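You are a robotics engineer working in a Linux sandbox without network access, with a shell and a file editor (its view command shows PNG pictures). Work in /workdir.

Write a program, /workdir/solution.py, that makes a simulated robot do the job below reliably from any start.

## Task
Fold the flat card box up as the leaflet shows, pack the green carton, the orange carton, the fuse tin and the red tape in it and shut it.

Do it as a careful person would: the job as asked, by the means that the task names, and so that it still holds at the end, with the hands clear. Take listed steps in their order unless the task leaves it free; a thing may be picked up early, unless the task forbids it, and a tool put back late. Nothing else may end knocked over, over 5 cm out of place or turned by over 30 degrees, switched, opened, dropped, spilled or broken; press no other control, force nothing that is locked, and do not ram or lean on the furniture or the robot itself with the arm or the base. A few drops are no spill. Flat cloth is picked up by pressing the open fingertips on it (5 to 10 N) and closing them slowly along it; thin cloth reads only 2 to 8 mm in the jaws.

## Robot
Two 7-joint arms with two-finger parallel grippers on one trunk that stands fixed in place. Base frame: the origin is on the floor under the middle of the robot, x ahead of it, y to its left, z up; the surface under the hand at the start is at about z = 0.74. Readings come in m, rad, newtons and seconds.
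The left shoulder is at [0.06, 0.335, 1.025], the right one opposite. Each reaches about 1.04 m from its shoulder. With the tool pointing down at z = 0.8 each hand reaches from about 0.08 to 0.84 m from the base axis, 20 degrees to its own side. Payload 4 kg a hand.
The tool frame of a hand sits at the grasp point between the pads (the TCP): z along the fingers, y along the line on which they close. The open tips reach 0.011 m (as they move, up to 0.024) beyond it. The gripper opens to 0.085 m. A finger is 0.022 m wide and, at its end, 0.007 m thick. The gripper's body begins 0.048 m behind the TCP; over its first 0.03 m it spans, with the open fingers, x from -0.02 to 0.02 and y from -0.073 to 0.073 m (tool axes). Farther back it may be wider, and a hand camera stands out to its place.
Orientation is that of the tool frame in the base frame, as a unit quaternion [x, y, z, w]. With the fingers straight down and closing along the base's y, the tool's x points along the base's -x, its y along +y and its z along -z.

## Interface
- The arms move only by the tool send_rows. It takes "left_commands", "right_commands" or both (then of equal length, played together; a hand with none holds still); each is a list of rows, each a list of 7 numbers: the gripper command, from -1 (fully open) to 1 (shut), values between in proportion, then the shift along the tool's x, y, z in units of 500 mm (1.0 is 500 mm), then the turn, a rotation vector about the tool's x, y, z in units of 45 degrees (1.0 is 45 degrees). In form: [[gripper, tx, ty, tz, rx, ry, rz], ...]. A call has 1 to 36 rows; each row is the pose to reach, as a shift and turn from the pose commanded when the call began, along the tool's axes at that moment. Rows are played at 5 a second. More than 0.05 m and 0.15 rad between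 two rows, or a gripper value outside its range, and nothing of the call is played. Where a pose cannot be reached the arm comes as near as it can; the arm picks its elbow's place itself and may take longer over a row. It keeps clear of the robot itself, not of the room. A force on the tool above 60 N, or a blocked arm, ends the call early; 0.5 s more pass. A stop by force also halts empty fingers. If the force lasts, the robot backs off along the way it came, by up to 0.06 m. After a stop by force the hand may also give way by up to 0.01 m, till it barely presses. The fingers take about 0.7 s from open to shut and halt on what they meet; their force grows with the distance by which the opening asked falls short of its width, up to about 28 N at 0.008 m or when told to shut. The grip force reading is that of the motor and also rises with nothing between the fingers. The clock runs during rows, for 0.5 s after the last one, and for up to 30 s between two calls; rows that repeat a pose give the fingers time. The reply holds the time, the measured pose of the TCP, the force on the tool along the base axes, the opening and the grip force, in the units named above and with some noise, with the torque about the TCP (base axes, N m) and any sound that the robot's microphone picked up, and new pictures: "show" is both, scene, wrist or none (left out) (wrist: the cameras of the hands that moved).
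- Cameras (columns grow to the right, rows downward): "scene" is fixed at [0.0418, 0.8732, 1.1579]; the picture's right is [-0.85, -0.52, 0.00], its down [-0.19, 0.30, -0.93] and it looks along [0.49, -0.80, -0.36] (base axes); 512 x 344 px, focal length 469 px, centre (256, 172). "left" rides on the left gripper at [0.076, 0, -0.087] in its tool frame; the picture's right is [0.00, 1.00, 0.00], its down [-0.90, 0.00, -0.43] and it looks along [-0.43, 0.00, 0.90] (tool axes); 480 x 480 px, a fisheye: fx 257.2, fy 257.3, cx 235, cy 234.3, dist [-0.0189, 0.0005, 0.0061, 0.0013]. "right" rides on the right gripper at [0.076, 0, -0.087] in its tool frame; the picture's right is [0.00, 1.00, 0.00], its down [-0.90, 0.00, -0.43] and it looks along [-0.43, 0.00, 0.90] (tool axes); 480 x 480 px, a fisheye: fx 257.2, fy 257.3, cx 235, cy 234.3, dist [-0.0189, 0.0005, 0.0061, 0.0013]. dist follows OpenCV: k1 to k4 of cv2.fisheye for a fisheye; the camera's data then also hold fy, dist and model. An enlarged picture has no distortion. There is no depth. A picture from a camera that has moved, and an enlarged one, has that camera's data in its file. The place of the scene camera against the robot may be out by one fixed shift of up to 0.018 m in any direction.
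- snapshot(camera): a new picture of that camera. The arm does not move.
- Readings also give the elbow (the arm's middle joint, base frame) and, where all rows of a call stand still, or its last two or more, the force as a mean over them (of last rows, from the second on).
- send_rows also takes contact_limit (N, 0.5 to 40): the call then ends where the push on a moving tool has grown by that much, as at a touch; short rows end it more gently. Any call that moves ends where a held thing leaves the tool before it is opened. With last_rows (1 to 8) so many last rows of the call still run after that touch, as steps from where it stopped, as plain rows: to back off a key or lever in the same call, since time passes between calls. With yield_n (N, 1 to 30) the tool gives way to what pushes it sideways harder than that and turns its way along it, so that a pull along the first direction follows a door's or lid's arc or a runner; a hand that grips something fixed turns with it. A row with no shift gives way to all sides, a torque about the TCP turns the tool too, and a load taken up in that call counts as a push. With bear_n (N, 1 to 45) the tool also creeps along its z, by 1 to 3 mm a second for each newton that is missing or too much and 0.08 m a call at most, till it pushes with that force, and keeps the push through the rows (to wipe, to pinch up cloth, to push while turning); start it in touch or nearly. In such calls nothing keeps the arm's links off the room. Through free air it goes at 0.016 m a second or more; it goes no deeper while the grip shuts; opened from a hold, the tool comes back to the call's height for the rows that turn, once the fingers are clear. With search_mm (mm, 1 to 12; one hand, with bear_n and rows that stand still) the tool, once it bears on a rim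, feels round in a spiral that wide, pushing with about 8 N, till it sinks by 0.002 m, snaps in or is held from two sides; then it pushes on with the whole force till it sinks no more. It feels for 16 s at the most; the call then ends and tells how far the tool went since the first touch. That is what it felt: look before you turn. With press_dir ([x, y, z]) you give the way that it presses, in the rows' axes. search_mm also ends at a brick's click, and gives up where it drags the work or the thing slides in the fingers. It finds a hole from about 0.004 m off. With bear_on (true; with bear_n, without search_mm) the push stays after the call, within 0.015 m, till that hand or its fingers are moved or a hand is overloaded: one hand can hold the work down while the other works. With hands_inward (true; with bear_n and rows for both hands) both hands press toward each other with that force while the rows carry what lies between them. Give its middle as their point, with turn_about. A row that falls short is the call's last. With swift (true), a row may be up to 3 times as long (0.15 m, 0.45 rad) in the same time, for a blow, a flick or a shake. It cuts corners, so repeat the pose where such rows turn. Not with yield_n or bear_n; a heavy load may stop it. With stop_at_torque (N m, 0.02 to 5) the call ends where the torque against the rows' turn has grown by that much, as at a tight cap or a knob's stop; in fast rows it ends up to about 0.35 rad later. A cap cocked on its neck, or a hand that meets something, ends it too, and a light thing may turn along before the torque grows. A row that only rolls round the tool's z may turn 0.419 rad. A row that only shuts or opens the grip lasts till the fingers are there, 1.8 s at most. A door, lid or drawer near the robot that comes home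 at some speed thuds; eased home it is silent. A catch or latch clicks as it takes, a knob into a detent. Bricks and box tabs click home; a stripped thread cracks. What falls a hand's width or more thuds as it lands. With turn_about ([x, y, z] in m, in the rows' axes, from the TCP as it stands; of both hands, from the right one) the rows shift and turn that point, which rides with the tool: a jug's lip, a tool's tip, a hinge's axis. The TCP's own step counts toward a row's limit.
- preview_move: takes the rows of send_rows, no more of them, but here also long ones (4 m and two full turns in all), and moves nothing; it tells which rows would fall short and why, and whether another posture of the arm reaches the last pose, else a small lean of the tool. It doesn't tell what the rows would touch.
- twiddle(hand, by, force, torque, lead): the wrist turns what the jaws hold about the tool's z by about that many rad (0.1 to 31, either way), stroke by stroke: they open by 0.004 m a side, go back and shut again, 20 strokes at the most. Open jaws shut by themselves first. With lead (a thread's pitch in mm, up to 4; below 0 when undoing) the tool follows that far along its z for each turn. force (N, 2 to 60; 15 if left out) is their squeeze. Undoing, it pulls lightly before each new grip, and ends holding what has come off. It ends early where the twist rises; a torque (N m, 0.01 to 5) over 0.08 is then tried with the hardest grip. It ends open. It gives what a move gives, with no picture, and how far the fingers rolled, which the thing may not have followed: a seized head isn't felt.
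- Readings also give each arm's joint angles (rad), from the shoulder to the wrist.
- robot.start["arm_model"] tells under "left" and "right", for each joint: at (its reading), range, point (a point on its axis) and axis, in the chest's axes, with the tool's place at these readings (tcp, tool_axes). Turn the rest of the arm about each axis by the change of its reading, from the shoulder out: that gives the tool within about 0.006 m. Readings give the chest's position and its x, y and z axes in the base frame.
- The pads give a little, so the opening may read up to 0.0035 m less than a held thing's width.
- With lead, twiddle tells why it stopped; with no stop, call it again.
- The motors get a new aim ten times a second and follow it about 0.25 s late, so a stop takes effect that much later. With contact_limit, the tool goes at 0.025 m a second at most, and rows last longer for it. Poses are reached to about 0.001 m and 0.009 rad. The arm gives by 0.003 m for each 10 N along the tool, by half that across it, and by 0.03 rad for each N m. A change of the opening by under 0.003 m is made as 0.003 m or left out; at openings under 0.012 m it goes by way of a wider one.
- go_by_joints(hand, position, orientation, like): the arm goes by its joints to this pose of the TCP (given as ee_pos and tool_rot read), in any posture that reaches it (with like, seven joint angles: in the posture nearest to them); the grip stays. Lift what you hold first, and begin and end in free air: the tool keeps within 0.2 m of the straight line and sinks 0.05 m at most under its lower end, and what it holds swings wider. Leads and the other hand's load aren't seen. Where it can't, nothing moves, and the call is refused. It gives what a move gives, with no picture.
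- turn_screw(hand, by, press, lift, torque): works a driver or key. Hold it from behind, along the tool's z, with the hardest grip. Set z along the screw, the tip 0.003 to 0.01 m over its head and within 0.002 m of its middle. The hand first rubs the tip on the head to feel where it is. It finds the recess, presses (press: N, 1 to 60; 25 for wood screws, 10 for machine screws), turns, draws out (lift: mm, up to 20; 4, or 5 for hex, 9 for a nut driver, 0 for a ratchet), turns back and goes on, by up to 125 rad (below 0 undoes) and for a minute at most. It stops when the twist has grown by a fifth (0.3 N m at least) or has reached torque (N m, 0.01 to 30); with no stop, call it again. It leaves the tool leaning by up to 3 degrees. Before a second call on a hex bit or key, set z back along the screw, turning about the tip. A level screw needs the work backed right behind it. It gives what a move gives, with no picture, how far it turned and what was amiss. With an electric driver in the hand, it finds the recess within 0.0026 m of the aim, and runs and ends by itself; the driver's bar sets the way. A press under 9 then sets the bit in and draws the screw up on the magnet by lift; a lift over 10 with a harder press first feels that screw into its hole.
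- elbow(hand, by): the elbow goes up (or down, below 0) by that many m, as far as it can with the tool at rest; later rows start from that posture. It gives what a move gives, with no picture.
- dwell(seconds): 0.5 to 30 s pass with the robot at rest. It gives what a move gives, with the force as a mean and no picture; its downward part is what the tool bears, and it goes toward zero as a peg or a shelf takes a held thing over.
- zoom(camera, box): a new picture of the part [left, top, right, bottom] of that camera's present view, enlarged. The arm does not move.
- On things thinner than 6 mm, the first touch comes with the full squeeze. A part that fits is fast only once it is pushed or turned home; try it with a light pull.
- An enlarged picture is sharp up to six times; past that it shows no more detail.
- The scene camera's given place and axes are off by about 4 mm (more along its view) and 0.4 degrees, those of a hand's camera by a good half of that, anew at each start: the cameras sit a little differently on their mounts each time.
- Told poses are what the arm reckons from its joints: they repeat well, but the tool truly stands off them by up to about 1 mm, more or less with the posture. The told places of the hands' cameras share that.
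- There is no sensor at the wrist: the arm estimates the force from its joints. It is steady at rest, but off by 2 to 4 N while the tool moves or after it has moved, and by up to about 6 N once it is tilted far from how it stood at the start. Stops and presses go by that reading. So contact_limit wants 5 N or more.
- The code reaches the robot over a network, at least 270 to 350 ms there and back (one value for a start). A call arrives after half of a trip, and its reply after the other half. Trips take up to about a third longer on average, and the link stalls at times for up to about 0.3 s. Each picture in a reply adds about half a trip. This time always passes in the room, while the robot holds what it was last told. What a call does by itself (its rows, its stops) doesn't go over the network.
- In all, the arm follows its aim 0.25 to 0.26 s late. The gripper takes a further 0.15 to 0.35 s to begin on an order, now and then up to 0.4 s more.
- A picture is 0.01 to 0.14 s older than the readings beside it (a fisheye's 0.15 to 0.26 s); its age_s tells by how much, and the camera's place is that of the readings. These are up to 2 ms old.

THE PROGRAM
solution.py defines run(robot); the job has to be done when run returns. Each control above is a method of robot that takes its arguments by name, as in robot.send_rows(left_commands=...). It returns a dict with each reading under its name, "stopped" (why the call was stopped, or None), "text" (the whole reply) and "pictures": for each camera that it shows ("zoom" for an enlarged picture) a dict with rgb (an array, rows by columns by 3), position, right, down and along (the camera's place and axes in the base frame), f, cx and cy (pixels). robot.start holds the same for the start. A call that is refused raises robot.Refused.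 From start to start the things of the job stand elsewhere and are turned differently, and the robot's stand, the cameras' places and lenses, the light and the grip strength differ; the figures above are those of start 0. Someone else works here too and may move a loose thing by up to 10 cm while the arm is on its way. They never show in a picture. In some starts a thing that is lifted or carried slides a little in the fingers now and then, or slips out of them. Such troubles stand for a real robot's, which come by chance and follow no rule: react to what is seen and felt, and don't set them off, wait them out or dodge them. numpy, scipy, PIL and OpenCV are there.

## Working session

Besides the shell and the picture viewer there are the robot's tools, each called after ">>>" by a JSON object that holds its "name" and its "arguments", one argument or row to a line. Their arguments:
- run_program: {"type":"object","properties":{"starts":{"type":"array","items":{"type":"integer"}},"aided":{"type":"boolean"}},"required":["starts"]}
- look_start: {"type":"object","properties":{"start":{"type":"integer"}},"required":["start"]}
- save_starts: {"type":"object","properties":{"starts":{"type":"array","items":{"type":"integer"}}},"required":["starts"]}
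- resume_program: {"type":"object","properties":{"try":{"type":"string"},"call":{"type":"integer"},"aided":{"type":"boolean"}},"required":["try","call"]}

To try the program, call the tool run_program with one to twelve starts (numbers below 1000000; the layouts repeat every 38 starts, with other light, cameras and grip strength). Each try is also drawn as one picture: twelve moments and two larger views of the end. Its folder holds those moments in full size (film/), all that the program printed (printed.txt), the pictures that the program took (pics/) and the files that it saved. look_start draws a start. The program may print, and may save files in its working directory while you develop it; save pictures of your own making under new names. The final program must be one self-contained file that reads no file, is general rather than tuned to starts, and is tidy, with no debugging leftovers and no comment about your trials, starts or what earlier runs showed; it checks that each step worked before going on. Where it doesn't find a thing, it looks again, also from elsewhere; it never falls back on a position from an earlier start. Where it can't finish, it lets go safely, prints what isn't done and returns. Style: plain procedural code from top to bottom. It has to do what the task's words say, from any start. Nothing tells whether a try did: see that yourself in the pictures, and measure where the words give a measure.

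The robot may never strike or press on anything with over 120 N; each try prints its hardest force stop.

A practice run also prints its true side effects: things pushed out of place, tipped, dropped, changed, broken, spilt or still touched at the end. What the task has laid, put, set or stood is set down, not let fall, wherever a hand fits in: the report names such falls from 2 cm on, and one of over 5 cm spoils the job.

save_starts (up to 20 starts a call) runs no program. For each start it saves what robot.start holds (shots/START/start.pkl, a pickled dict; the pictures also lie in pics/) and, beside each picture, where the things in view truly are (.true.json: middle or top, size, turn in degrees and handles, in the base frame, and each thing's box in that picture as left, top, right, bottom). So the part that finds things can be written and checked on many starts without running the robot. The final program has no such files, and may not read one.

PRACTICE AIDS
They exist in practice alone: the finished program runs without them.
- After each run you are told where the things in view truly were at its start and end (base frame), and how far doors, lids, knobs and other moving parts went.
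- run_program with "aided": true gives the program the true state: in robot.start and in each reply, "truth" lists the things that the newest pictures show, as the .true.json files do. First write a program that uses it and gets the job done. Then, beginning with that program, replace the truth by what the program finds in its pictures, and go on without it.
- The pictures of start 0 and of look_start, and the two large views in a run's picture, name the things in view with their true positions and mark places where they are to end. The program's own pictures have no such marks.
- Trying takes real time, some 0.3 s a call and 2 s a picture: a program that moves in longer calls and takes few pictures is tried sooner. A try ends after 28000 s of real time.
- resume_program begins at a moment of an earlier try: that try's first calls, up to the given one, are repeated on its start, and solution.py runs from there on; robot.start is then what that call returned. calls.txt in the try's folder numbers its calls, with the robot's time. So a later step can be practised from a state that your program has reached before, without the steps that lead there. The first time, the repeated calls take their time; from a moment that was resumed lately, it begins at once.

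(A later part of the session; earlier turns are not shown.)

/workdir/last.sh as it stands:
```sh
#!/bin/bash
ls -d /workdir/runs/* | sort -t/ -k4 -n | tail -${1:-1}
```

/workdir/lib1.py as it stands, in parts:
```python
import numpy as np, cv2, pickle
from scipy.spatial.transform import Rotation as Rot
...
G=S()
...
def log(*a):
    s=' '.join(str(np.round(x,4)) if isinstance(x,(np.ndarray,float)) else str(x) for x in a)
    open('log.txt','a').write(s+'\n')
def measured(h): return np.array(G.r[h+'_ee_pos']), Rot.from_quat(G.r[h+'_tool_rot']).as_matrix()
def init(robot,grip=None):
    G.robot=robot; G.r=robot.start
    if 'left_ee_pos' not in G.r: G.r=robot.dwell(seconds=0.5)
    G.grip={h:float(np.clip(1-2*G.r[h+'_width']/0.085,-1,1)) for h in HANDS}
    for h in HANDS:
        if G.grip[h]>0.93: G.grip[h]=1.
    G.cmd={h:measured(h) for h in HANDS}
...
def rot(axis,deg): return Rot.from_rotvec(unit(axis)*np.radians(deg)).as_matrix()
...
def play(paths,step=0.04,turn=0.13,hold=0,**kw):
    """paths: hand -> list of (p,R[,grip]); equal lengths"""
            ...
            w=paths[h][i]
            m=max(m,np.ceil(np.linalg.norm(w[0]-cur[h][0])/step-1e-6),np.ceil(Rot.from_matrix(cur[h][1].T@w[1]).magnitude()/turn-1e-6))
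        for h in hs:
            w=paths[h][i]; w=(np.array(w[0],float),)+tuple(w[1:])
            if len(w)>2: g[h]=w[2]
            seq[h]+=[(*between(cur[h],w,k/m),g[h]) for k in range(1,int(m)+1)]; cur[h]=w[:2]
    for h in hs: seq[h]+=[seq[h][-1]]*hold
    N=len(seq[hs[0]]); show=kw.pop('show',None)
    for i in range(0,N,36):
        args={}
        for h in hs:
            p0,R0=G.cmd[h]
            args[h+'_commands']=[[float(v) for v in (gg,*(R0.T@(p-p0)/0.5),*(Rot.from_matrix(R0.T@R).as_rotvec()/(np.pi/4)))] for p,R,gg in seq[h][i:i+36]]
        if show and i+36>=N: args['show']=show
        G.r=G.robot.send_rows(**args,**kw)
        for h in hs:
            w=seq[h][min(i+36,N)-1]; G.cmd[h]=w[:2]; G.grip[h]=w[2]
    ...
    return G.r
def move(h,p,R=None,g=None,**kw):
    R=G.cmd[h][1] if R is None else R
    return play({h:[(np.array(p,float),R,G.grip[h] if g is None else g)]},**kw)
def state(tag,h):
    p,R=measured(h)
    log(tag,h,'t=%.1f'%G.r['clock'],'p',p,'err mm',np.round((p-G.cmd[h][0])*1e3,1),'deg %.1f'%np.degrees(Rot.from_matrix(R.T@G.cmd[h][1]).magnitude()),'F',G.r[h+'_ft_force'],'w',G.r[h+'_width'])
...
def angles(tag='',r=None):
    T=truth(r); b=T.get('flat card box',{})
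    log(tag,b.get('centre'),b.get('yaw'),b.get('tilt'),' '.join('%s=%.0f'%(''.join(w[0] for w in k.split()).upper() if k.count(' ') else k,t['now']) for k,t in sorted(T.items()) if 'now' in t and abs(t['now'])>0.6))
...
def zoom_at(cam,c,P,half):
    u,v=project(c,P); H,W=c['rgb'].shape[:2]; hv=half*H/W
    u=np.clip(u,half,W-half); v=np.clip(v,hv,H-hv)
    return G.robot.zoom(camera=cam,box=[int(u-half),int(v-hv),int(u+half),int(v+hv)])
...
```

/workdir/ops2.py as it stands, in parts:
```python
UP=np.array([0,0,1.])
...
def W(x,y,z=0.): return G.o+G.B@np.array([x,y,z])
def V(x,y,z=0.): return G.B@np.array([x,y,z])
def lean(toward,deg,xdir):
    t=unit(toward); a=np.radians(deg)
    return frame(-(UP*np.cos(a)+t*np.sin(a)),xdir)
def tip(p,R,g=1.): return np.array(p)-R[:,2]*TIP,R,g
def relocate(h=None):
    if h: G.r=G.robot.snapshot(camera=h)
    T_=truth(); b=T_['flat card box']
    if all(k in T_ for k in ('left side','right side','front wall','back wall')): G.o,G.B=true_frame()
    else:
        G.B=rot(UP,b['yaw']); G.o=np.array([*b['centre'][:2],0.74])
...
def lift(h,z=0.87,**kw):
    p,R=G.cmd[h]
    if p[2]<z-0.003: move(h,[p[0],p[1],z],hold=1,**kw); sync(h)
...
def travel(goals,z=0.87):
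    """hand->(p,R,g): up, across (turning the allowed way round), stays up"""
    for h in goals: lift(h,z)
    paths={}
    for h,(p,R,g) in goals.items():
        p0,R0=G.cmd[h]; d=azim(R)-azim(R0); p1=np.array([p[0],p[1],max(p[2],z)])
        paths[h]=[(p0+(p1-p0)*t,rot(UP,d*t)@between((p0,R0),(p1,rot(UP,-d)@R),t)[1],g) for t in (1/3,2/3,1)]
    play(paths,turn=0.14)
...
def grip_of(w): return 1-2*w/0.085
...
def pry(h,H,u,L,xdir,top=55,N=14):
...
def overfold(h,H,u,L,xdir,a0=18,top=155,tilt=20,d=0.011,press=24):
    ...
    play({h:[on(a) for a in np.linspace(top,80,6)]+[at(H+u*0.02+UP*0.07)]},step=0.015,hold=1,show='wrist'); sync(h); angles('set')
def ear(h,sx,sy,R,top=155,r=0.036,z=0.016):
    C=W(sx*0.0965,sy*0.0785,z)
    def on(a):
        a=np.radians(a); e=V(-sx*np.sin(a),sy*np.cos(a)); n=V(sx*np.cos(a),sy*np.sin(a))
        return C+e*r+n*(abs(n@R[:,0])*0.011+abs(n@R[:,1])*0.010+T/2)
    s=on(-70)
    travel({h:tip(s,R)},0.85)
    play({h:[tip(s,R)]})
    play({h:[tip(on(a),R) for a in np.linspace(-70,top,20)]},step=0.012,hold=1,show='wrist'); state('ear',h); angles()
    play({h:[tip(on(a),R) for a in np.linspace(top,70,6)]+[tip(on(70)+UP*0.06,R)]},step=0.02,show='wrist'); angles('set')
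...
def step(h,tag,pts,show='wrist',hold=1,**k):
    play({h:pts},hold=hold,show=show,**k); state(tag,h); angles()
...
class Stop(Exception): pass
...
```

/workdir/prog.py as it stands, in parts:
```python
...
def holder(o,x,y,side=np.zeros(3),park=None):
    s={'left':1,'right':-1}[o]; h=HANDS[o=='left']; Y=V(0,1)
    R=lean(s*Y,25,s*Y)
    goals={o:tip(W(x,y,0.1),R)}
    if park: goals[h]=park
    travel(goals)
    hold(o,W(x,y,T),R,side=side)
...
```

>>> {"name": "resume_program", "arguments": {
  "try": "024_start8",
  "call": 105,
  "aided": true
}}

```text
start 8: the program ran to its end; ended at 300 s after 14 calls; force stops 0; side effects: spares is still touched; picture: runs/026_start8/film.png
truly, at the start (base frame, m): flat card box middle [0.524, 0.063, 0.741], turned -93.0 degrees; green carton middle [0.407, -0.323, 0.765], turned -88.0 degrees; flat card box inside top [0.525, 0.063, 0.743], turned -93.0 degrees; orange carton middle [0.323, -0.325, 0.763], turned -88.0 degrees; fuse tin middle [0.404, -0.206, 0.761], turned -178.0 degrees; red tape middle [0.32, -0.208, 0.76], turned -178.0 degrees; flat card box inner wall middle [0.368, 0.07, 0.741], turned to 0.0 degrees (shut 90.0, open 0.0); flat card box wall top middle [0.393, 0.069, 0.741], turned to -0.0 degrees (shut 90.0, open 0.0); flat card box front wall middle [0.419, 0.068, 0.741], turned to -0.0 degrees (shut 90.0, open 0.0); flat card box right front ear middle [0.411, -0.051, 0.741], turned to -0.0 degrees (shut 90.0, open 0.0); small goods board middle [0.363, -0.262, 0.745], turned -178.0 degrees; flat card box left front ear middle [0.422, 0.187, 0.741], turned to -0.0 degrees (shut 90.0, open 0.0); flat card box right side middle [0.518, -0.056, 0.741], turned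 to 0.0 degrees (shut 90.0, open 0.0); flat card box left side middle [0.529, 0.182, 0.741], turned to 0.0 degrees (shut 90.0, open 0.0); flat card box back wall middle [0.628, 0.058, 0.741], turned to -0.0 degrees (shut 90.0, open 0.0); flat card box right back ear middle [0.622, -0.06, 0.741], turned to 0.0 degrees (shut 90.0, open 0.0)
truly, at the end (base frame, m): flat card box middle [0.509, 0.107, 0.741], turned -8.0 degrees; green carton middle [0.407, -0.323, 0.765], turned -88.0 degrees; flat card box inside top [0.509, 0.109, 0.743], turned -8.0 degrees; orange carton middle [0.323, -0.325, 0.763], turned -88.0 degrees; fuse tin middle [0.404, -0.206, 0.761], turned -178.0 degrees; red tape middle [0.32, -0.208, 0.76], turned -178.0 degrees; flat card box wall top middle [0.499, 0.029, 0.787], turned to 80.7 degrees (shut 90.0, open 0.0); flat card box back wall middle [0.523, 0.21, 0.741], turned to 0.0 degrees (shut 90.0, open 0.0); flat card box right back ear middle [0.591, 0.179, 0.763], turned to 79.5 degrees (shut 90.0, open 0.0); flat card box left back ear middle [0.45, 0.198, 0.763], turned to 80.1 degrees (shut 90.0, open 0.0); flat card box inner wall middle [0.499, 0.033, 0.766], turned to 98.3 degrees (shut 90.0, open 0.0); flat card box front wall middle [0.498, 0.026, 0.764], turned to 89.4 degrees (shut 90.0, open 0.0); flat card box right side middle [0.604, 0.094, 0.764], turned to 91.0 degrees (shut 90.0, open 0.0); flat card box left side middle [0.414, 0.12, 0.764], turned to 91.1 degrees (shut 90.0, open 0.0); flat card box lid middle [0.536, 0.308, 0.742], turned to -0.0 degrees (shut 90.0, open 0.0); flat card box right lid wing middle [0.645, 0.297, 0.742], turned to 0.1 degrees (shut 90.0, open 0.0)
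truly, parts that move: flat card box inner wall turns from 90 (shut) to 0 (open) degrees: 0 at the start, 0 to 107.8 on the way, 98.3 at the end; flat card box wall top turns from 90 (shut) to 0 (open) degrees: -0 at the start, -0 to 98.5 on the way, 80.7 at the end; flat card box front wall turns from 90 (shut) to 0 (open) degrees: -0 at the start, -0 to 90.8 on the way, 89.4 at the end; flat card box right front ear turns from 90 (shut) to 0 (open) degrees: -0 at the start, -0 to 98.7 on the way, 89.6 at the end; flat card box left front ear turns from 90 (shut) to 0 (open) degrees: -0 at the start, -0 to 98.2 on the way, 89.6 at the end; flat card box right side turns from 90 (shut) to 0 (open) degrees: 0 at the start, 0 to 91 on the way, 91 at the end; flat card box left side turns from 90 (shut) to 0 (open) degrees: 0 at the start, 0 to 91.1 on the way, 91.1 at the end; flat card box back wall turns from 90 (shut) to 0 (open) degrees: -0 at the start, -0 to 0.7 on the way, 0 at the end
```

```bash
cd /workdir && cat $(./last.sh)/log.txt | sed 's/LBE=80//;s/RBE=80//'
```

```text
   stopped stopped in row 9 (right hand): the held thing left the tool; the commanded 
d4 right t=277.7 p [0.5012 0.0442 0.7914] err mm [0. 0. 0.] deg 0.0 F [-1.2, -0.6, 2.1] w 0.0379
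 [0.509, 0.108, 0.741] -7.0 0 FW=91 IW=21  LFE=93 LS=91  RFE=93 RS=91 WT=98
d5 right t=280.5 p [0.5004 0.0395 0.7722] err mm [0.6 1.  2.5] deg 0.4 F [-0.7, -1.8, 7.2] w 0.0304
 [0.509, 0.108, 0.741] -7.0 0 FW=91 IW=56  LFE=91 LS=91  RFE=92 RS=91 WT=98
d6 right t=282.8 p [0.4994 0.0315 0.7743] err mm [-0.3 -6.3 -1.8] deg 0.9 F [-2.6, -9.0, -1.4] w 0.0127
 [0.509, 0.108, 0.742] -8.0 0 FW=91 IW=108  LFE=90 LS=91  RFE=90 RS=91 WT=73
tilt-3 right t=284.6 p [0.4993 0.0309 0.7749] err mm [ 0.1 -3.2 -3. ] deg 0.8 F [-0.1, -4.8, -1.9] w 0.0099
 [0.509, 0.108, 0.742] -8.0 0 FW=91 IW=108  LFE=90 LS=91  RFE=90 RS=91 WT=72
tilt1 right t=286.5 p [0.4991 0.03   0.7749] err mm [ 0.3 -1.1 -3.7] deg 0.8 F [1.1, -1.7, -7.1] w 0.0092
 [0.509, 0.108, 0.741] -8.0 0 FW=90 IW=108  LFE=90 LS=91  RFE=90 RS=91 WT=73
tilt4 right t=288.1 p [0.4986 0.0296 0.7749] err mm [ 0.1  0.7 -3.9] deg 1.9 F [3.4, 1.5, -7.7] w 0.0099
 [0.509, 0.108, 0.741] -8.0 0 FW=90 IW=108  LFE=90 LS=91  RFE=90 RS=91 WT=72
tilt0 right t=290.0 p [0.4985 0.03   0.7748] err mm [-0.2 -0.1 -3.7] deg 0.6 F [-0.9, -1.6, -7.2] w 0.0092
 [0.509, 0.108, 0.741] -8.0 0 FW=90 IW=106  LFE=90 LS=91  RFE=90 RS=91 WT=74
tilt-6 right t=292.8 p [0.4989 0.0307 0.7765] err mm [ 0.2  0.6 -1.3] deg 1.9 F [-1.0, 1.8, 1.0] w 0.0108
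 [0.509, 0.107, 0.742] -8.0 1 BW=1 FW=91 IW=102  LFE=90 LS=91  RFE=90 RS=91 WT=78
   > heard: click, click
tilt-14 right t=295.1 p [0.4991 0.031  0.7761] err mm [0.4 0.5 0.2] deg 2.5 F [-0.5, 0.8, 3.6] w 0.0153
 [0.509, 0.107, 0.742] -8.0 1 FW=91 IW=100  LFE=90 LS=91  RFE=90 RS=91 WT=80
set [0.509, 0.107, 0.741] -8.0 0 FW=89 IW=98  LS=91  RS=91 WT=81
```

```bash
cd /workdir
python3 - <<'EOF'
s=open('lib1.py').read()
old=s[s.index("    for i in range(0,N,36):"):s.index("def move(")]
new='''    i=0
    while i<N:
        args={}; j=min(i+36,N)
        for h in hs:
            p0,R0=G.cmd[h]
            args[h+'_commands']=[[float(v) for v in (gg,*(R0.T@(p-p0)/0.5),*(Rot.from_matrix(R0.T@R).as_rotvec()/(np.pi/4)))] for p,R,gg in seq[h][i:j]]
        if show and j>=N: args['show']=show
        G.r=G.robot.send_rows(**args,**kw); why=G.r['stopped']
        slipped=bool(why) and 'left the tool' in why
        if slipped: j=i+int(re.search(r'row (\\d+)',why).group(1))
        for h in hs:
            w=seq[h][j-1]; G.cmd[h]=w[:2]; G.grip[h]=w[2]
        if why or 'bear_n' in kw:
            for h in hs: G.cmd[h]=measured(h)
        extra=[l for l in G.r['text'].split('\\n') if not l.startswith(('left_','right_','chest','clock')) and 'joints allow' not in l and 'stops so far' not in l and 'stopped in row' not in l]
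        if extra: log('   >',' | '.join(extra)[:400])
        if 'out of reach' in G.r['text'] or 'leant' in G.r['text']: raise Stop('reach')
        if why:
            log('   stopped',why[:75])
            if not slipped: break
        i=j
    return G.r
'''
s=s.replace(old,new).replace('import numpy as np, cv2, pickle','import numpy as np, cv2, pickle, re')
open('lib1.py','w').write(s)
EOF
cat > p_exp.py <<'EOF'
def seat(h):
    X,Y=V(1,0),V(0,1); R=lean(-Y,0,X)
    c=W(0,-0.0815+0.005,0.05)
    play({h:[tip(c+UP*0.03,R)]},hold=2)
    play({h:[tip(c+UP*0.004,R)]})
    move(h,G.cmd[h][0],hold=10,bear_n=22,show='wrist'); state('seat',h); angles()
    lift(h,0.85,show='wrist'); angles('set')
def shift_box(h,o1,yaw1):
    X,Y=V(1,0),V(0,1); R=lean(-Y,0,X)
    c=np.array([0,-0.0785,0.02])
    play({h:[tip(W(*c)+UP*0.06,R,grip_of(0.035))]},hold=2)
    play({h:[tip(W(*c),R,grip_of(0.035))]})
    play({h:[tip(W(*c),R,1.)]},hold=3); state('pinch',h)
    G.o=np.array(o1); G.B=rot(UP,yaw1); R=lean(-V(0,1),0,V(1,0))
    play({h:[tip(W(*c),R,1.)]},step=0.015,turn=0.05,hold=1); state('moved',h)
    play({h:[tip(W(*c),R,grip_of(0.035))]},hold=3)
    lift(h,0.87,show='wrist'); angles('shifted')
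def run(robot):
    init(robot); relocate('right')
    try:
        seat('right')
        lift('left',0.87)
        shift_box('right',[0.52,0.05,0.74],0); relocate()
        X,Y=V(1,0),V(0,1)
        for sx in (-1,1):
            holder('right',-sx*0.02,0.17,side=-sx*X*3,park=tip(W(sx*0.12,0.3,0.12),lean(Y,5,Y)))
            pry('left',W(sx*0.0925,0.215),sx*X,0.0355,Y,top=55)
            overfold('left',W(sx*0.0925,0.215),sx*X,0.0355,Y,tilt=10,top=160,press=15)
        holder('right',0,0.18,side=-Y*3,park=tip(W(0,0.32,0.12),lean(Y,5,X)))
        pry('left',W(0,0.278),Y,0.037,X,top=55)
        overfold('left',W(0,0.278),Y,0.037,X,tilt=20,top=160,press=15)
    except Stop as e: log('STOP',e)
EOF
cat lib1.py ops2.py prog.py p_exp.py > solution.py; tail -2 runs/026_start8/calls.txt
```

```text
118 298.1 s send_rows
119 299.8 s send_rows
```

>>> {"name": "resume_program", "arguments": {
  "try": "026_start8",
  "call": 119,
  "aided": true
}}

```text
start 8: the program ran to its end; ended at 448 s after 62 calls; force stops 0; side effects: spares lid is still touched; picture: runs/027_start8/film.png
truly, at the start (base frame, m): flat card box middle [0.524, 0.063, 0.741], turned -93.0 degrees; green carton middle [0.407, -0.323, 0.765], turned -88.0 degrees; flat card box inside top [0.525, 0.063, 0.743], turned -93.0 degrees; orange carton middle [0.323, -0.325, 0.763], turned -88.0 degrees; fuse tin middle [0.404, -0.206, 0.761], turned -178.0 degrees; red tape middle [0.32, -0.208, 0.76], turned -178.0 degrees; flat card box inner wall middle [0.368, 0.07, 0.741], turned to 0.0 degrees (shut 90.0, open 0.0); flat card box wall top middle [0.393, 0.069, 0.741], turned to -0.0 degrees (shut 90.0, open 0.0); flat card box front wall middle [0.419, 0.068, 0.741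], turned to -0.0 degrees (shut 90.0, open 0.0); flat card box right front ear middle [0.411, -0.051, 0.741], turned to -0.0 degrees (shut 90.0, open 0.0); small goods board middle [0.363, -0.262, 0.745], turned -178.0 degrees; flat card box left front ear middle [0.422, 0.187, 0.741], turned to -0.0 degrees (shut 90.0, open 0.0); flat card box right side middle [0.518, -0.056, 0.741], turned to 0.0 degrees (shut 90.0, open 0.0); flat card box left side middle [0.529, 0.182, 0.741], turned to 0.0 degrees (shut 90.0, open 0.0); flat card box back wall middle [0.628, 0.058, 0.741], turned to -0.0 degrees (shut 90.0, open 0.0); flat card box right back ear middle [0.622, -0.06, 0.741], turned to 0.0 degrees (shut 90.0, open 0.0)
truly, at the end (base frame, m): flat card box middle [0.519, 0.05, 0.742], turned 0.0 degrees; green carton middle [0.407, -0.323, 0.765], turned -88.0 degrees; flat card box inside top [0.519, 0.052, 0.743], turned 0.0 degrees; orange carton middle [0.323, -0.325, 0.763], turned -88.0 degrees; fuse tin middle [0.404, -0.206, 0.761], turned -178.0 degrees; red tape middle [0.32, -0.208, 0.76], turned -178.0 degrees; flat card box lid middle [0.52, 0.253, 0.741], turned to 0.0 degrees (shut 90.0, open 0.0); flat card box back wall middle [0.519, 0.154, 0.741], turned to -0.0 degrees (shut 90.0, open 0.0); flat card box lid flap middle [0.52, 0.326, 0.759], turned to 99.7 degrees (shut 90.0, open 0.0); flat card box right lid wing middle [0.609, 0.256, 0.758], turned to 99.3 degrees (shut 90.0, open 0.0); flat card box left lid wing middle [0.43, 0.256, 0.759], turned to 98.9 degrees (shut 90.0, open 0.0); flat card box right back ear middle [0.59, 0.133, 0.763], turned to 79.5 degrees (shut 90.0, open 0.0); flat card box left back ear middle [0.448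, 0.133, 0.763], turned to 80.1 degrees (shut 90.0, open 0.0); flat card box right side middle [0.615, 0.05, 0.764], turned to 91.0 degrees (shut 90.0, open 0.0); flat card box left side middle [0.423, 0.05, 0.764], turned to 91.0 degrees (shut 90.0, open 0.0); flat card box inner wall middle [0.519, -0.025, 0.764], turned to 85.2 degrees (shut 90.0, open 0.0)
truly, parts that move: flat card box inner wall turns from 90 (shut) to 0 (open) degrees: 0 at the start, 0 to 107.8 on the way, 85.2 at the end; flat card box wall top turns from 90 (shut) to 0 (open) degrees: -0 at the start, -0 to 98.5 on the way, 93.9 at the end; flat card box front wall turns from 90 (shut) to 0 (open) degrees: -0 at the start, -0 to 90.8 on the way, 89.4 at the end; flat card box right front ear turns from 90 (shut) to 0 (open) degrees: -0 at the start, -0 to 98.7 on the way, 89.6 at the end; flat card box left front ear turns from 90 (shut) to 0 (open) degrees: -0 at the start, -0 to 98.2 on the way, 89.6 at the end; flat card box right side turns from 90 (shut) to 0 (open) degrees: 0 at the start, 0 to 91 on the way, 91 at the end; flat card box left side turns from 90 (shut) to 0 (open) degrees: 0 at the start, 0 to 91.1 on the way, 91 at the end; flat card box back wall turns from 90 (shut) to 0 (open) degrees: -0 at the start, -0.1 to 0.7 on the way, -0 at the end
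```

```bash
cd /workdir && cat > lg.sh <<'EOF'
#!/bin/bash
cat $(./last.sh)/log.txt | sed -E "s/ ($1)=-?[0-9]+//g"
EOF
chmod +x lg.sh; ./lg.sh 'LBE|RBE|LS|RS|LFE|RFE'
```

```text
seat right t=306.2 p [0.4998 0.032  0.8109] err mm [0. 0. 0.] deg 0.0 F [-5.1, -1.8, 22.7] w 0.0
 [0.509, 0.107, 0.741] -8.0 0 FW=91 IW=85 WT=94
set [0.509, 0.107, 0.741] -8.0 0 FW=89 IW=85 WT=94
pinch right t=314.7 p [0.4984 0.0295 0.7839] err mm [-0.1  0.3 -0.1] deg 0.3 F [-0.1, -0.6, 0.6] w 0.0097
moved right t=316.8 p [ 0.5204 -0.0281  0.784 ] err mm [0.4 0.4 0. ] deg 0.3 F [-0.7, -0.5, -0.4] w 0.0097
shifted [0.519, 0.051, 0.742] 0.0 0 FW=89 IW=85 WT=94
hold right t=333.3 p [0.5418 0.2123 0.7685] err mm [0. 0. 0.] deg 0.0 F [2.6, -0.2, 24.7] w 0.0
   stopped stopped in row 6 (left hand): the force on the tool changed by as much as w
push left t=342.7 p [0.4347 0.2654 0.7541] err mm [-5.5 -0.3 -0.4] deg 0.8 F [-8.5, 2.3, 5.0] w 0.0855
z0 -0.0001 edge 0.0342 f 8.5059 off 0.0093
pried left t=345.8 p [0.4461 0.2659 0.7775] err mm [-8.3  0.2 -1.6] deg 0.8 F [-12.3, 2.9, 1.9] w 0.0855
 [0.521, 0.052, 0.741] -1.0 0 IW=85 LLW=38
set [0.521, 0.052, 0.742] -1.0 0 IW=85 LLW=15
tilt 10
over left t=360.1 p [0.4418 0.2652 0.7681] err mm [0. 0. 0.] deg 0.0 F [4.1, 0.4, 15.8] w 0.0
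 [0.521, 0.052, 0.742] -1.0 0 IW=85 LLW=172
set [0.521, 0.052, 0.742] -1.0 0 IW=85 LLW=99
hold right t=377.0 p [0.5004 0.2119 0.7685] err mm [0. 0. 0.] deg 0.0 F [-2.3, -1.6, 24.9] w 0.0
   stopped stopped in row 6 (left hand): the force on the tool changed by as much as w
push left t=385.1 p [0.6061 0.2671 0.7554] err mm [6.7 1.8 1.2] deg 0.6 F [15.9, 1.1, -0.6] w 0.0855
z0 -0.0004 edge 0.0353 f 15.8971 off 0.0064
pried left t=388.2 p [0.5925 0.2667 0.7827] err mm [5.  1.4 1.9] deg 0.6 F [10.8, 2.5, 3.1] w 0.0855
 [0.519, 0.051, 0.742] 0.0 0 IW=85 LLW=99 RLW=47
set [0.519, 0.051, 0.742] 0.0 0 IW=85 LLW=99 RLW=20
tilt 10
over left t=402.3 p [0.5998 0.2647 0.7684] err mm [0. 0. 0.] deg 0.0 F [-0.4, -0.5, 14.9] w 0.0
 [0.519, 0.051, 0.742] 0.0 0 IW=85 LLW=99 RLW=172
set [0.519, 0.051, 0.742] 0.0 0 IW=85 LLW=99 RLW=99
hold right t=419.6 p [0.521  0.2211 0.7686] err mm [0. 0. 0.] deg 0.0 F [-1.5, -2.9, 24.2] w 0.0
   stopped stopped in row 6 (left hand): the force on the tool changed by as much as w
push left t=427.4 p [0.5206 0.3236 0.7544] err mm [ 0.7  6.5 -0.1] deg 0.8 F [1.6, 11.0, 0.1] w 0.0855
z0 -0.0001 edge 0.0367 f 11.0041 off 0.0085
pried left t=430.5 p [0.5204 0.3099 0.7826] err mm [0.5 6.6 1.2] deg 0.9 F [1.3, 8.4, 3.7] w 0.0855
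 [0.519, 0.05, 0.742] 0.0 0 IW=85 LLW=99 LF=51 RLW=99
set [0.519, 0.05, 0.742] 0.0 0 IW=85 LLW=99 LF=23 RLW=99
tilt 20
over left t=444.7 p [0.5206 0.3177 0.7679] err mm [0. 0. 0.] deg 0.0 F [-1.0, -0.7, 14.7] w 0.0
 [0.519, 0.05, 0.742] 0.0 0 IW=85 LLW=99 LF=172 RLW=99
set [0.519, 0.05, 0.742] 0.0 0 IW=85 LLW=99 LF=100 RLW=99
```

```bash
cd /workdir
python3 - <<'EOF'
s=open('p_exp.py').read()
open('ops2.py','a').write(s[:s.index('def run(')])
EOF
cat > p_exp.py <<'EOF'
def pinch_front(h):
    X,Y=V(1,0),V(0,1); R=lean(-Y,0,X); c=W(0,-0.0785,0.025)
    travel({h:tip(c+UP*0.06,R,grip_of(0.035))})
    play({h:[tip(c,R,grip_of(0.035))]})
    play({h:[tip(c,R,1.)]},hold=3); state('pinch',h)
def raise_back(h):
    X,u=V(1,0),V(0,1); H=W(0,0.0815); L=0.1965+T/2
    R=lean(u,5,X); edge=np.array([0,0.0425*np.sign(R[:,1]@u),0.011])
    at=lambda d,z: (H+u*d+UP*z-R@edge,R,-1.)
    travel({h:at(L+0.009,0.1)})
    play({h:[at(L+0.009,0.002)]},hold=1)
    r=L-0.005
    step(h,'in',[at(r,0.002)],step=0.004)
    arc=lambda a: at((r+0.005*min(1,a/1.2))*np.cos(a),0.002+(r-0.008*a/1.57)*np.sin(a))
    for a0,a1 in ((0,15),(15,45),(45,94)):
        step(h,'arc%d'%a1,[arc(a) for a in np.radians(np.linspace(a0,a1,10))],step=0.012,show='both')
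    step(h,'rel',[arc(a) for a in np.radians(np.linspace(90,40,8))]+[at(0.17,0.2)],step=0.03,show='both')
def shut_lid(h,o):
    X,u=V(1,0),V(0,1); H=W(0,0.0815,T/2); tilt=15
    R=lean(u,tilt,X); back=R[:,1]*np.sign(R[:,1]@u)
    dirn=lambda a: u*np.cos(np.radians(a))+UP*np.sin(np.radians(a))
    def on(bw,lid,d=0.016):
        a=bw+lid; e=dirn(a); n=dirn(a-90)
        c=H+dirn(bw)*0.0445+e*0.152+n*T/2+(R[:,2]*d if a<90-tilt else -e*d)
        c=c+n*max(0,-(back@n)*0.013)
        return tip(c+back*0.0065,R)
    s=on(33,0)
    travel({h:s},0.95); play({h:[s]})
    step(h,'up',[on(b,0) for b in np.linspace(33,90,10)]+[on(90,l) for l in np.linspace(0,30,5)],step=0.025,show='both')
    p,Ro=G.cmd[o]
    move(o,p,g=grip_of(0.035),hold=3); move(o,p+UP*0.05); move(o,p+UP*0.07-u*0.1)
    for l0,l1 in ((30,55),(55,72),(72,82),(82,90)):
        step(h,'lid%d'%l1,[on(90,l) for l in np.linspace(l0,l1,5)],step=0.012,show='both')
    move(h,G.cmd[h][0],hold=10,bear_n=10,press_dir=list(R.T@-UP),show='both'); state('press',h); angles()
    lift(h,0.9,show='both'); angles('set')
    G.r=G.robot.dwell(seconds=5); G.r=G.robot.snapshot(camera='scene'); angles('later')
def run(robot):
    init(robot); relocate('left'); sc=G.robot.snapshot(camera='scene')['pictures']['scene']
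    try:
        pinch_front('right')
        raise_back('left')
        shut_lid('left','right')
        zoom_at('scene',sc,W(0,0,0.02),90)
    except Stop as e: log('STOP',e)
EOF
cat lib1.py ops2.py prog.py p_exp.py > solution.py; tail -1 runs/027_start8/calls.txt
```

```text
181 448.0 s send_rows
```

>>> {"name": "resume_program", "arguments": {
  "try": "027_start8",
  "call": 181,
  "aided": true
}}

```text
start 8: the program ran to its end; ended at 478 s after 13 calls; force stops 0; side effects: spares front is still touched; spares inner is still touched; picture: runs/028_start8/film.png
truly, at the start (base frame, m): flat card box middle [0.524, 0.063, 0.741], turned -93.0 degrees; green carton middle [0.407, -0.323, 0.765], turned -88.0 degrees; flat card box inside top [0.525, 0.063, 0.743], turned -93.0 degrees; orange carton middle [0.323, -0.325, 0.763], turned -88.0 degrees; fuse tin middle [0.404, -0.206, 0.761], turned -178.0 degrees; red tape middle [0.32, -0.208, 0.76], turned -178.0 degrees; flat card box inner wall middle [0.368, 0.07, 0.741], turned to 0.0 degrees (shut 90.0, open 0.0); flat card box wall top middle [0.393, 0.069, 0.741], turned to -0.0 degrees (shut 90.0, open 0.0); flat card box front wall middle [0.419, 0.068, 0.741], turned to -0.0 degrees (shut 90.0, open 0.0); flat card box right front ear middle [0.411, -0.051, 0.741], turned to -0.0 degrees (shut 90.0, open 0.0); small goods board middle [0.363, -0.262, 0.745], turned -178.0 degrees; flat card box left front ear middle [0.422, 0.187, 0.741], turned to -0.0 degrees (shut 90.0, open 0.0); flat card box right side middle [0.518, -0.056, 0.741], turned to 0.0 degrees (shut 90.0, open 0.0); flat card box left side middle [0.529, 0.182, 0.741], turned to 0.0 degrees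 (shut 90.0, open 0.0); flat card box back wall middle [0.628, 0.058, 0.741], turned to -0.0 degrees (shut 90.0, open 0.0); flat card box right back ear middle [0.622, -0.06, 0.741], turned to 0.0 degrees (shut 90.0, open 0.0)
truly, at the end (base frame, m): flat card box middle [0.518, 0.051, 0.742], turned 0.0 degrees; green carton middle [0.407, -0.323, 0.765], turned -88.0 degrees; flat card box inside top [0.518, 0.052, 0.743], turned 0.0 degrees; orange carton middle [0.323, -0.325, 0.763], turned -88.0 degrees; fuse tin middle [0.404, -0.206, 0.761], turned -178.0 degrees; red tape middle [0.32, -0.208, 0.76], turned -178.0 degrees; flat card box wall top middle [0.518, -0.028, 0.786], turned to 94.3 degrees (shut 90.0, open 0.0); flat card box front wall middle [0.518, -0.031, 0.764], turned to 89.5 degrees (shut 90.0, open 0.0); flat card box inner wall middle [0.518, -0.025, 0.764], turned to 86.3 degrees (shut 90.0, open 0.0); flat card box right front ear middle [0.586, -0.028, 0.764], turned to 89.6 degrees (shut 90.0, open 0.0); flat card box right side middle [0.614, 0.05, 0.764], turned to 90.3 degrees (shut 90.0, open 0.0); flat card box left side middle [0.422, 0.051, 0.764], turned to 90.4 degrees (shut 90.0, open 0.0); flat card box right back ear middle [0.589, 0.133, 0.764], turned to 79.6 degrees (shut 90.0, open 0.0); flat card box left back ear middle [0.447, 0.133, 0.764], turned to 80.2 degrees (shut 90.0, open 0.0); flat card box back wall middle [0.518, 0.155, 0.742], turned to -0.8 degrees (shut 90.0, open 0.0); flat card box lid middle [0.518, 0.253, 0.749], turned to 6.5 degrees (shut 90.0, open 0.0)
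truly, parts that move: flat card box inner wall turns from 90 (shut) to 0 (open) degrees: 0 at the start, 0 to 98.3 on the way, 86.3 at the end; flat card box wall top turns from 90 (shut) to 0 (open) degrees: -0 at the start, -0 to 94.3 on the way, 94.3 at the end; flat card box front wall turns from 90 (shut) to 0 (open) degrees: -0 at the start, -0 to 90.6 on the way, 89.5 at the end; flat card box right front ear turns from 90 (shut) to 0 (open) degrees: -0 at the start, -0 to 89.6 on the way, 89.6 at the end; flat card box left front ear turns from 90 (shut) to 0 (open) degrees: -0 at the start, -0 to 89.6 on the way, 89.6 at the end; flat card box right side turns from 90 (shut) to 0 (open) degrees: 0 at the start, 0 to 91 on the way, 90.3 at the end; flat card box left side turns from 90 (shut) to 0 (open) degrees: 0 at the start, 0 to 91.1 on the way, 90.4 at the end; flat card box back wall turns from 90 (shut) to 0 (open) degrees: -0 at the start, -0.8 to -0 on the way, -0.8 at the end
```

```bash
cd /workdir && ./lg.sh 'LS|RS|LFE|RFE|IW|WT|FW'
```

```text
pinch right t=457.9 p [ 0.5186 -0.0284  0.7889] err mm [-0.4  0.1 -0.1] deg 0.3 F [-0.6, -0.7, -0.6] w 0.0097
in left t=465.8 p [0.5204 0.2854 0.7561] err mm [ 1.4  2.4 -0.6] deg 0.4 F [2.2, 6.5, -0.1] w 0.0853
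 [0.518, 0.047, 0.742] 0.0 0 LLW=99 LF=100 RLW=99
arc15 left t=469.1 p [0.5201 0.2789 0.8058] err mm [ 1.1  1.4 -0.4] deg 0.4 F [1.6, 4.6, -0.8] w 0.0853
 [0.518, 0.048, 0.742] 0.0 0 LLW=99 lid=8 LF=100 RLW=99
arc45 left t=472.5 p [0.5194 0.2282 0.8897] err mm [ 0.4 -0.6 -0.5] deg 0.3 F [2.9, -1.5, -0.2] w 0.0853
 [0.518, 0.051, 0.742] 0.0 0 LLW=99 lid=6 LF=99 RLW=99
   > left hand out of reach, approached as far as the arm can: row 19 (row 19: the arm would meet the other arm; short by 0.006 m and 0.0 rad)
STOP reach
```

```bash
cd /workdir && cat > p_exp.py <<'EOF'
def dirn(a): return V(0,1)*np.cos(np.radians(a))+UP*np.sin(np.radians(a))
def lid_tip(bw,lid,tilt,d=0.016,x=0.):
    X,u=V(1,0),V(0,1); H=W(x,0.0815,T/2)
    R=lean(u,tilt,X); back=R[:,1]*np.sign(R[:,1]@u)
    a=bw+lid; e=dirn(a); n=dirn(a-90)
    c=H+dirn(bw)*0.0445+e*0.152+n*T/2+(R[:,2]*d if a<90-tilt else -e*d)
    c=c+n*max(0,-(back@n)*0.013)
    return tip(c+back*0.0065,R)
def raise_back(h):
    X,u=V(1,0),V(0,1); H=W(0,0.0815,T/2)
    def at(a,g,up=0.):
        c=H+dirn(a)*0.1965+dirn(a+99)*(0.015+up)
        return tip(c,lean(-u,4+a*0.7,X),g)
    o=grip_of(0.04)
    travel({h:at(0,o,0.06)})
    play({h:[at(0,o)]}); play({h:[at(0,1.)]},hold=3); state('pinch',h)
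    step(h,'lift',[at(a,1.) for a in np.linspace(0,32,8)],step=0.015)
    step(h,'down',[at(a,1.) for a in np.linspace(32,12,4)],step=0.015)
    play({h:[at(12,o)]},hold=3); step(h,'set',[at(12,o,0.06)])
    s=lid_tip(10,0,30); out=lambda p,d,z:(p[0]+u*d+UP*z,)+p[1:]
    travel({h:out(s,0.02,0.)},0.89); play({h:[out(s,0.02,0.)]})
    for a0,a1 in ((10,35),(35,60),(60,94)):
        step(h,'arc%d'%a1,[lid_tip(a,0,30) for a in np.linspace(a0,a1,10)],step=0.012,show='both')
    step(h,'rel',[lid_tip(a,0,30) for a in np.linspace(90,35,8)]+[out(lid_tip(35,0,30),0.03,0)],step=0.03,show='both')
def shut_lid(h,o):
    X,u=V(1,0),V(0,1)
    R=lean(-u,35,-u); c=W(-0.03,-0.0815-T/2-0.010,0.02)
    travel({o:tip(c-u*0.01,R)}); play({o:[tip(c-u*0.01,R),tip(c,R)]},hold=1); state('stop',o)
    on=lambda b,l: lid_tip(b,l,25,0.016+0.014*l/90,0.02)
    play({h:[on(35,0)]})
    step(h,'up',[on(b,0) for b in np.linspace(35,90,10)],step=0.025,show='both')
    for l0,l1 in ((0,30),(30,55),(55,72),(72,82),(82,90)):
        step(h,'lid%d'%l1,[on(90,l) for l in np.linspace(l0,l1,5)],step=0.012,show='both')
    move(h,G.cmd[h][0],hold=10,bear_n=10,press_dir=list(G.cmd[h][1].T@-UP),show='both'); state('press',h); angles()
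    lift(h,0.9,show='both'); angles('set')
    move(o,G.cmd[o][0]-u*0.02); lift(o,0.9)
    G.r=G.robot.dwell(seconds=5); G.r=G.robot.snapshot(camera='scene'); angles('later')
def run(robot):
    init(robot); relocate('left'); sc=G.robot.snapshot(camera='scene')['pictures']['scene']
    try:
        holder('right',0,-0.01)
        raise_back('left')
        shut_lid('left','right')
        zoom_at('scene',sc,W(0,0,0.02),90)
    except Stop as e: log('STOP',e)
EOF
cat lib1.py ops2.py prog.py p_exp.py > solution.py
```

```text
(no output)
```

>>> {"name": "resume_program", "arguments": {
  "try": "027_start8",
  "call": 181,
  "aided": true
}}

```text
start 8: the program ran to its end; ended at 536 s after 40 calls; force stops 0; side effects: none; picture: runs/029_start8/film.png
truly, at the start (base frame, m): flat card box middle [0.524, 0.063, 0.741], turned -93.0 degrees; green carton middle [0.407, -0.323, 0.765], turned -88.0 degrees; flat card box inside top [0.525, 0.063, 0.743], turned -93.0 degrees; orange carton middle [0.323, -0.325, 0.763], turned -88.0 degrees; fuse tin middle [0.404, -0.206, 0.761], turned -178.0 degrees; red tape middle [0.32, -0.208, 0.76], turned -178.0 degrees; flat card box inner wall middle [0.368, 0.07, 0.741], turned to 0.0 degrees (shut 90.0, open 0.0); flat card box wall top middle [0.393, 0.069, 0.741], turned to -0.0 degrees (shut 90.0, open 0.0); flat card box front wall middle [0.419, 0.068, 0.741], turned to -0.0 degrees (shut 90.0, open 0.0); flat card box right front ear middle [0.411, -0.051, 0.741], turned to -0.0 degrees (shut 90.0, open 0.0); small goods board middle [0.363, -0.262, 0.745], turned -178.0 degrees; flat card box left front ear middle [0.422, 0.187, 0.741], turned to -0.0 degrees (shut 90.0, open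 0.0); flat card box right side middle [0.518, -0.056, 0.741], turned to 0.0 degrees (shut 90.0, open 0.0); flat card box left side middle [0.529, 0.182, 0.741], turned to 0.0 degrees (shut 90.0, open 0.0); flat card box back wall middle [0.628, 0.058, 0.741], turned to -0.0 degrees (shut 90.0, open 0.0); flat card box right back ear middle [0.622, -0.06, 0.741], turned to 0.0 degrees (shut 90.0, open 0.0)
truly, at the end (base frame, m): flat card box middle [0.516, 0.05, 0.742], turned 0.0 degrees; green carton middle [0.407, -0.323, 0.765], turned -88.0 degrees; flat card box inside top [0.516, 0.052, 0.743], turned 0.0 degrees; orange carton middle [0.323, -0.325, 0.763], turned -88.0 degrees; fuse tin middle [0.404, -0.206, 0.761], turned -178.0 degrees; red tape middle [0.32, -0.208, 0.76], turned -178.0 degrees; flat card box wall top middle [0.516, -0.028, 0.786], turned to 93.9 degrees (shut 90.0, open 0.0); flat card box inner wall middle [0.516, -0.025, 0.764], turned to 85.2 degrees (shut 90.0, open 0.0); flat card box front wall middle [0.516, -0.032, 0.764], turned to 89.4 degrees (shut 90.0, open 0.0); flat card box right front ear middle [0.584, -0.029, 0.764], turned to 89.6 degrees (shut 90.0, open 0.0); flat card box right side middle [0.613, 0.05, 0.764], turned to 90.2 degrees (shut 90.0, open 0.0); flat card box right back ear middle [0.588, 0.132, 0.764], turned to 79.6 degrees (shut 90.0, open 0.0); flat card box left side middle [0.42, 0.051, 0.764], turned to 90.3 degrees (shut 90.0, open 0.0); flat card box left back ear middle [0.446, 0.133, 0.764], turned to 80.2 degrees (shut 90.0, open 0.0); flat card box back wall middle [0.517, 0.154, 0.742], turned to -0.0 degrees (shut 90.0, open 0.0); flat card box right lid wing middle [0.607, 0.253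, 0.767], turned to 99.2 degrees (shut 90.0, open 0.0)
truly, parts that move: flat card box inner wall turns from 90 (shut) to 0 (open) degrees: 0 at the start, 0 to 85.2 on the way, 85.2 at the end; flat card box wall top turns from 90 (shut) to 0 (open) degrees: -0 at the start, -0 to 93.9 on the way, 93.9 at the end; flat card box front wall turns from 90 (shut) to 0 (open) degrees: -0 at the start, -0 to 89.4 on the way, 89.4 at the end; flat card box right front ear turns from 90 (shut) to 0 (open) degrees: -0 at the start, -0 to 89.6 on the way, 89.6 at the end; flat card box left front ear turns from 90 (shut) to 0 (open) degrees: -0 at the start, -0 to 89.6 on the way, 89.6 at the end; flat card box right side turns from 90 (shut) to 0 (open) degrees: 0 at the start, 0 to 91 on the way, 90.2 at the end; flat card box left side turns from 90 (shut) to 0 (open) degrees: 0 at the start, 0 to 91 on the way, 90.3 at the end; flat card box back wall turns from 90 (shut) to 0 (open) degrees: -0 at the start, -0 to -0 on the way, -0 at the end
```

```bash
cd /workdir && ./lg.sh 'LS|RS|LFE|RFE|IW|WT|FW'
```

```text
hold right t=460.0 p [0.519  0.03   0.7686] err mm [0. 0. 0.] deg 0.0 F [-0.7, 1.1, 23.7] w 0.0
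pinch left t=466.8 p [0.5192 0.3246 0.7795] err mm [ 0.2  0.6 -0.6] deg 0.3 F [2.0, 1.7, -0.8] w 0.0028
lift left t=470.8 p [0.5195 0.2787 0.8779] err mm [ 0.5  1.1 -0.4] deg 0.4 F [0.8, 5.8, 0.4] w 0.0028
 [0.518, 0.048, 0.741] 0.0 0 LLW=99 lid=23 LF=80 RBE=80 RLW=99
down left t=473.4 p [0.5194 0.3139 0.8194] err mm [ 0.4  0.7 -0.2] deg 0.4 F [3.4, 4.2, 0.2] w 0.0028
 [0.518, 0.048, 0.741] 0.0 0 LLW=99 lid=12 LF=88 RBE=80 RLW=99
set left t=477.1 p [0.5193 0.291  0.8753] err mm [ 0.3 -0.7 -0.4] deg 0.2 F [2.3, -0.3, -1.4] w 0.04
 [0.518, 0.048, 0.741] 0.0 0 LBE=80 LF=89 RBE=80
arc35 left t=485.6 p [0.5198 0.3025 0.856 ] err mm [ 0.8 -0.4 -0.6] deg 0.2 F [1.1, -0.7, -0.2] w 0.0
 [0.518, 0.048, 0.741] 0.0 0 LBE=80 lid=7 LF=100 RBE=80
arc60 left t=489.0 p [0.5194 0.2402 0.9137] err mm [ 0.4 -0.3 -0.8] deg 0.2 F [2.1, 0.8, 1.4] w 0.0
 [0.518, 0.048, 0.741] 0.0 0 LBE=80 lid=7 LF=100 RBE=80
arc94 left t=492.4 p [0.5189 0.1373 0.938 ] err mm [-0.1 -0.6 -1. ] deg 0.2 F [2.0, 0.1, 0.2] w 0.0
 [0.518, 0.048, 0.741] 0.0 0 LBE=80 lid=7 RBE=80 RLW=99
rel left t=495.6 p [0.5195 0.3328 0.8555] err mm [ 0.5 -0.1 -1.1] deg 0.2 F [1.8, 0.5, -1.3] w 0.0
 [0.518, 0.048, 0.741] 0.0 0 LBE=80 LF=100 RBE=80
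stop right t=501.1 p [ 0.4895 -0.0565  0.7794] err mm [ 0.5  0.1 -0.3] deg 0.2 F [1.4, -0.3, -0.8] w 0.0
up left t=505.9 p [0.5391 0.1495 0.9393] err mm [ 0.1  0.6 -1.6] deg 0.2 F [1.0, 1.2, -1.1] w 0.0
 [0.516, 0.05, 0.742] 0.0 0 LBE=80 lid=6 RBE=80 RLW=99
lid30 left t=509.8 p [0.5392 0.0824 0.9184] err mm [ 0.2 -0.6 -0.9] deg 0.4 F [1.9, 1.3, -1.4] w 0.0
 [0.516, 0.05, 0.742] 0.0 0 LBE=80 RBE=80 RLW=99
lid55 left t=513.0 p [0.5394 0.0437 0.8776] err mm [ 0.4 -0.2 -1.5] deg 0.2 F [1.5, -0.5, -0.9] w 0.0
 [0.516, 0.05, 0.742] 0.0 0 LBE=80 RBE=80
lid72 left t=515.5 p [0.5391 0.0288 0.8455] err mm [ 0.1 -0.9 -0.7] deg 0.2 F [1.2, -0.1, 1.4] w 0.0
 [0.516, 0.05, 0.742] 0.0 0 LBE=80 RBE=80
lid82 left t=517.9 p [0.5397 0.0262 0.8258] err mm [ 0.7 -0.  -1.3] deg 0.2 F [0.9, 0.7, -0.3] w 0.0
 [0.516, 0.05, 0.742] 0.0 0 LBE=80 lid=6 RBE=80
lid90 left t=520.3 p [0.5395 0.0255 0.8108] err mm [ 0.5 -0.  -0.9] deg 0.2 F [1.5, -0.2, -1.7] w 0.0
 [0.516, 0.05, 0.742] 0.0 0 LBE=80 lid=6 RBE=80
press left t=523.7 p [0.5401 0.0251 0.7655] err mm [0. 0. 0.] deg 0.0 F [-0.4, 1.6, 6.2] w 0.0
 [0.517, 0.05, 0.741] 0.0 0 LBE=80 lid=6 RBE=80
set [0.516, 0.05, 0.742] 0.0 0 LBE=80 RBE=80 RLW=99
later [0.516, 0.05, 0.742] 0.0 0 LBE=80 lid=6 RBE=80 RLW=99
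```

```bash
cd /workdir && ls runs/029_start8/pics/*zoom* && python3 -c "
from PIL import Image
import glob
f=sorted(glob.glob('runs/029_start8/pics/*zoom.png'))[-1]
im=Image.open(f); im.resize((im.width*2,im.height*2),Image.LANCZOS).save('m.png')"
```

```text
runs/029_start8/pics/270_zoom.json
runs/029_start8/pics/270_zoom.png
```

View /workdir/m.png

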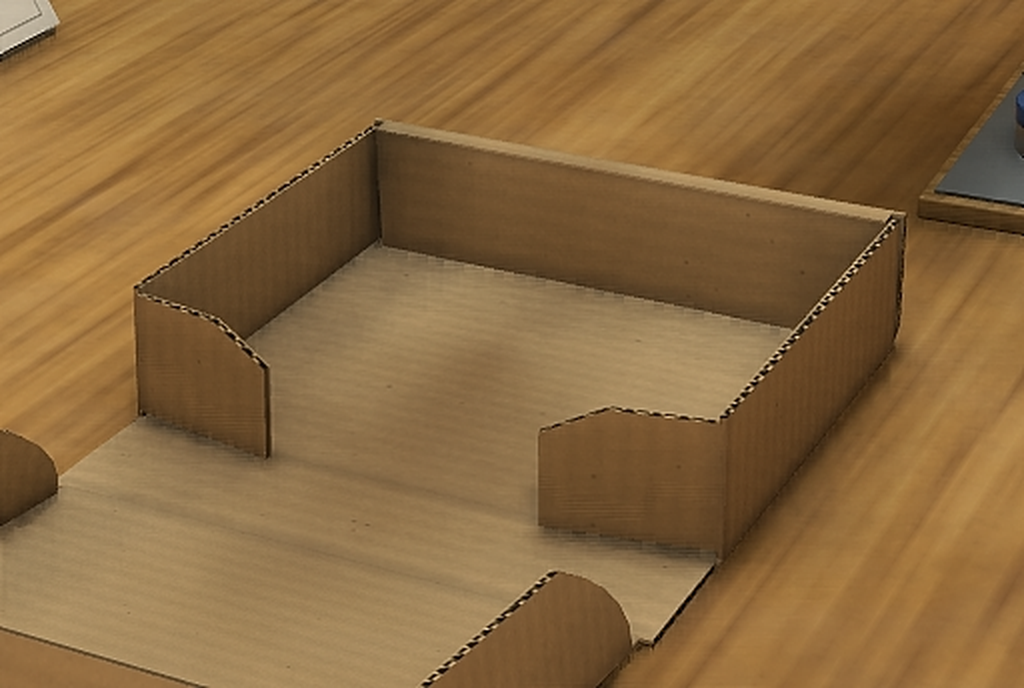

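```bash
cd /workdir && python3 - <<'EOF'
s=open('ops2.py').read()
s=s.replace("def ear(h,sx,sy,R,top=155,r=0.036,z=0.016):","def ear(h,sx,sy,R,top=155,r=0.036,z=0.016,a0=-70):").replace("s=on(-70)","s=on(a0)").replace("np.linspace(-70,top,20)","np.linspace(a0,top,20)")
open('ops2.py','w').write(s)
s=open('p_exp.py').read()
s=s.replace("""        holder('right',0,-0.01)
""","""        holder('right',0,-0.03)
        for sx in (1,-1): ear('left',sx,1,lean(V(0,1),5,V(0,1)),top=174,z=0.012,a0=55)
""").replace("lean(-u,4+a*0.7,X)","lean(-u,9+a*0.9,X)").replace("s=lid_tip(10,0,30)","s=lid_tip(7,0,30)").replace("((10,35),","((7,35),")
open('p_exp.py','w').write(s)
EOF
cat lib1.py ops2.py prog.py p_exp.py > solution.py
```

```text
(no output)
```

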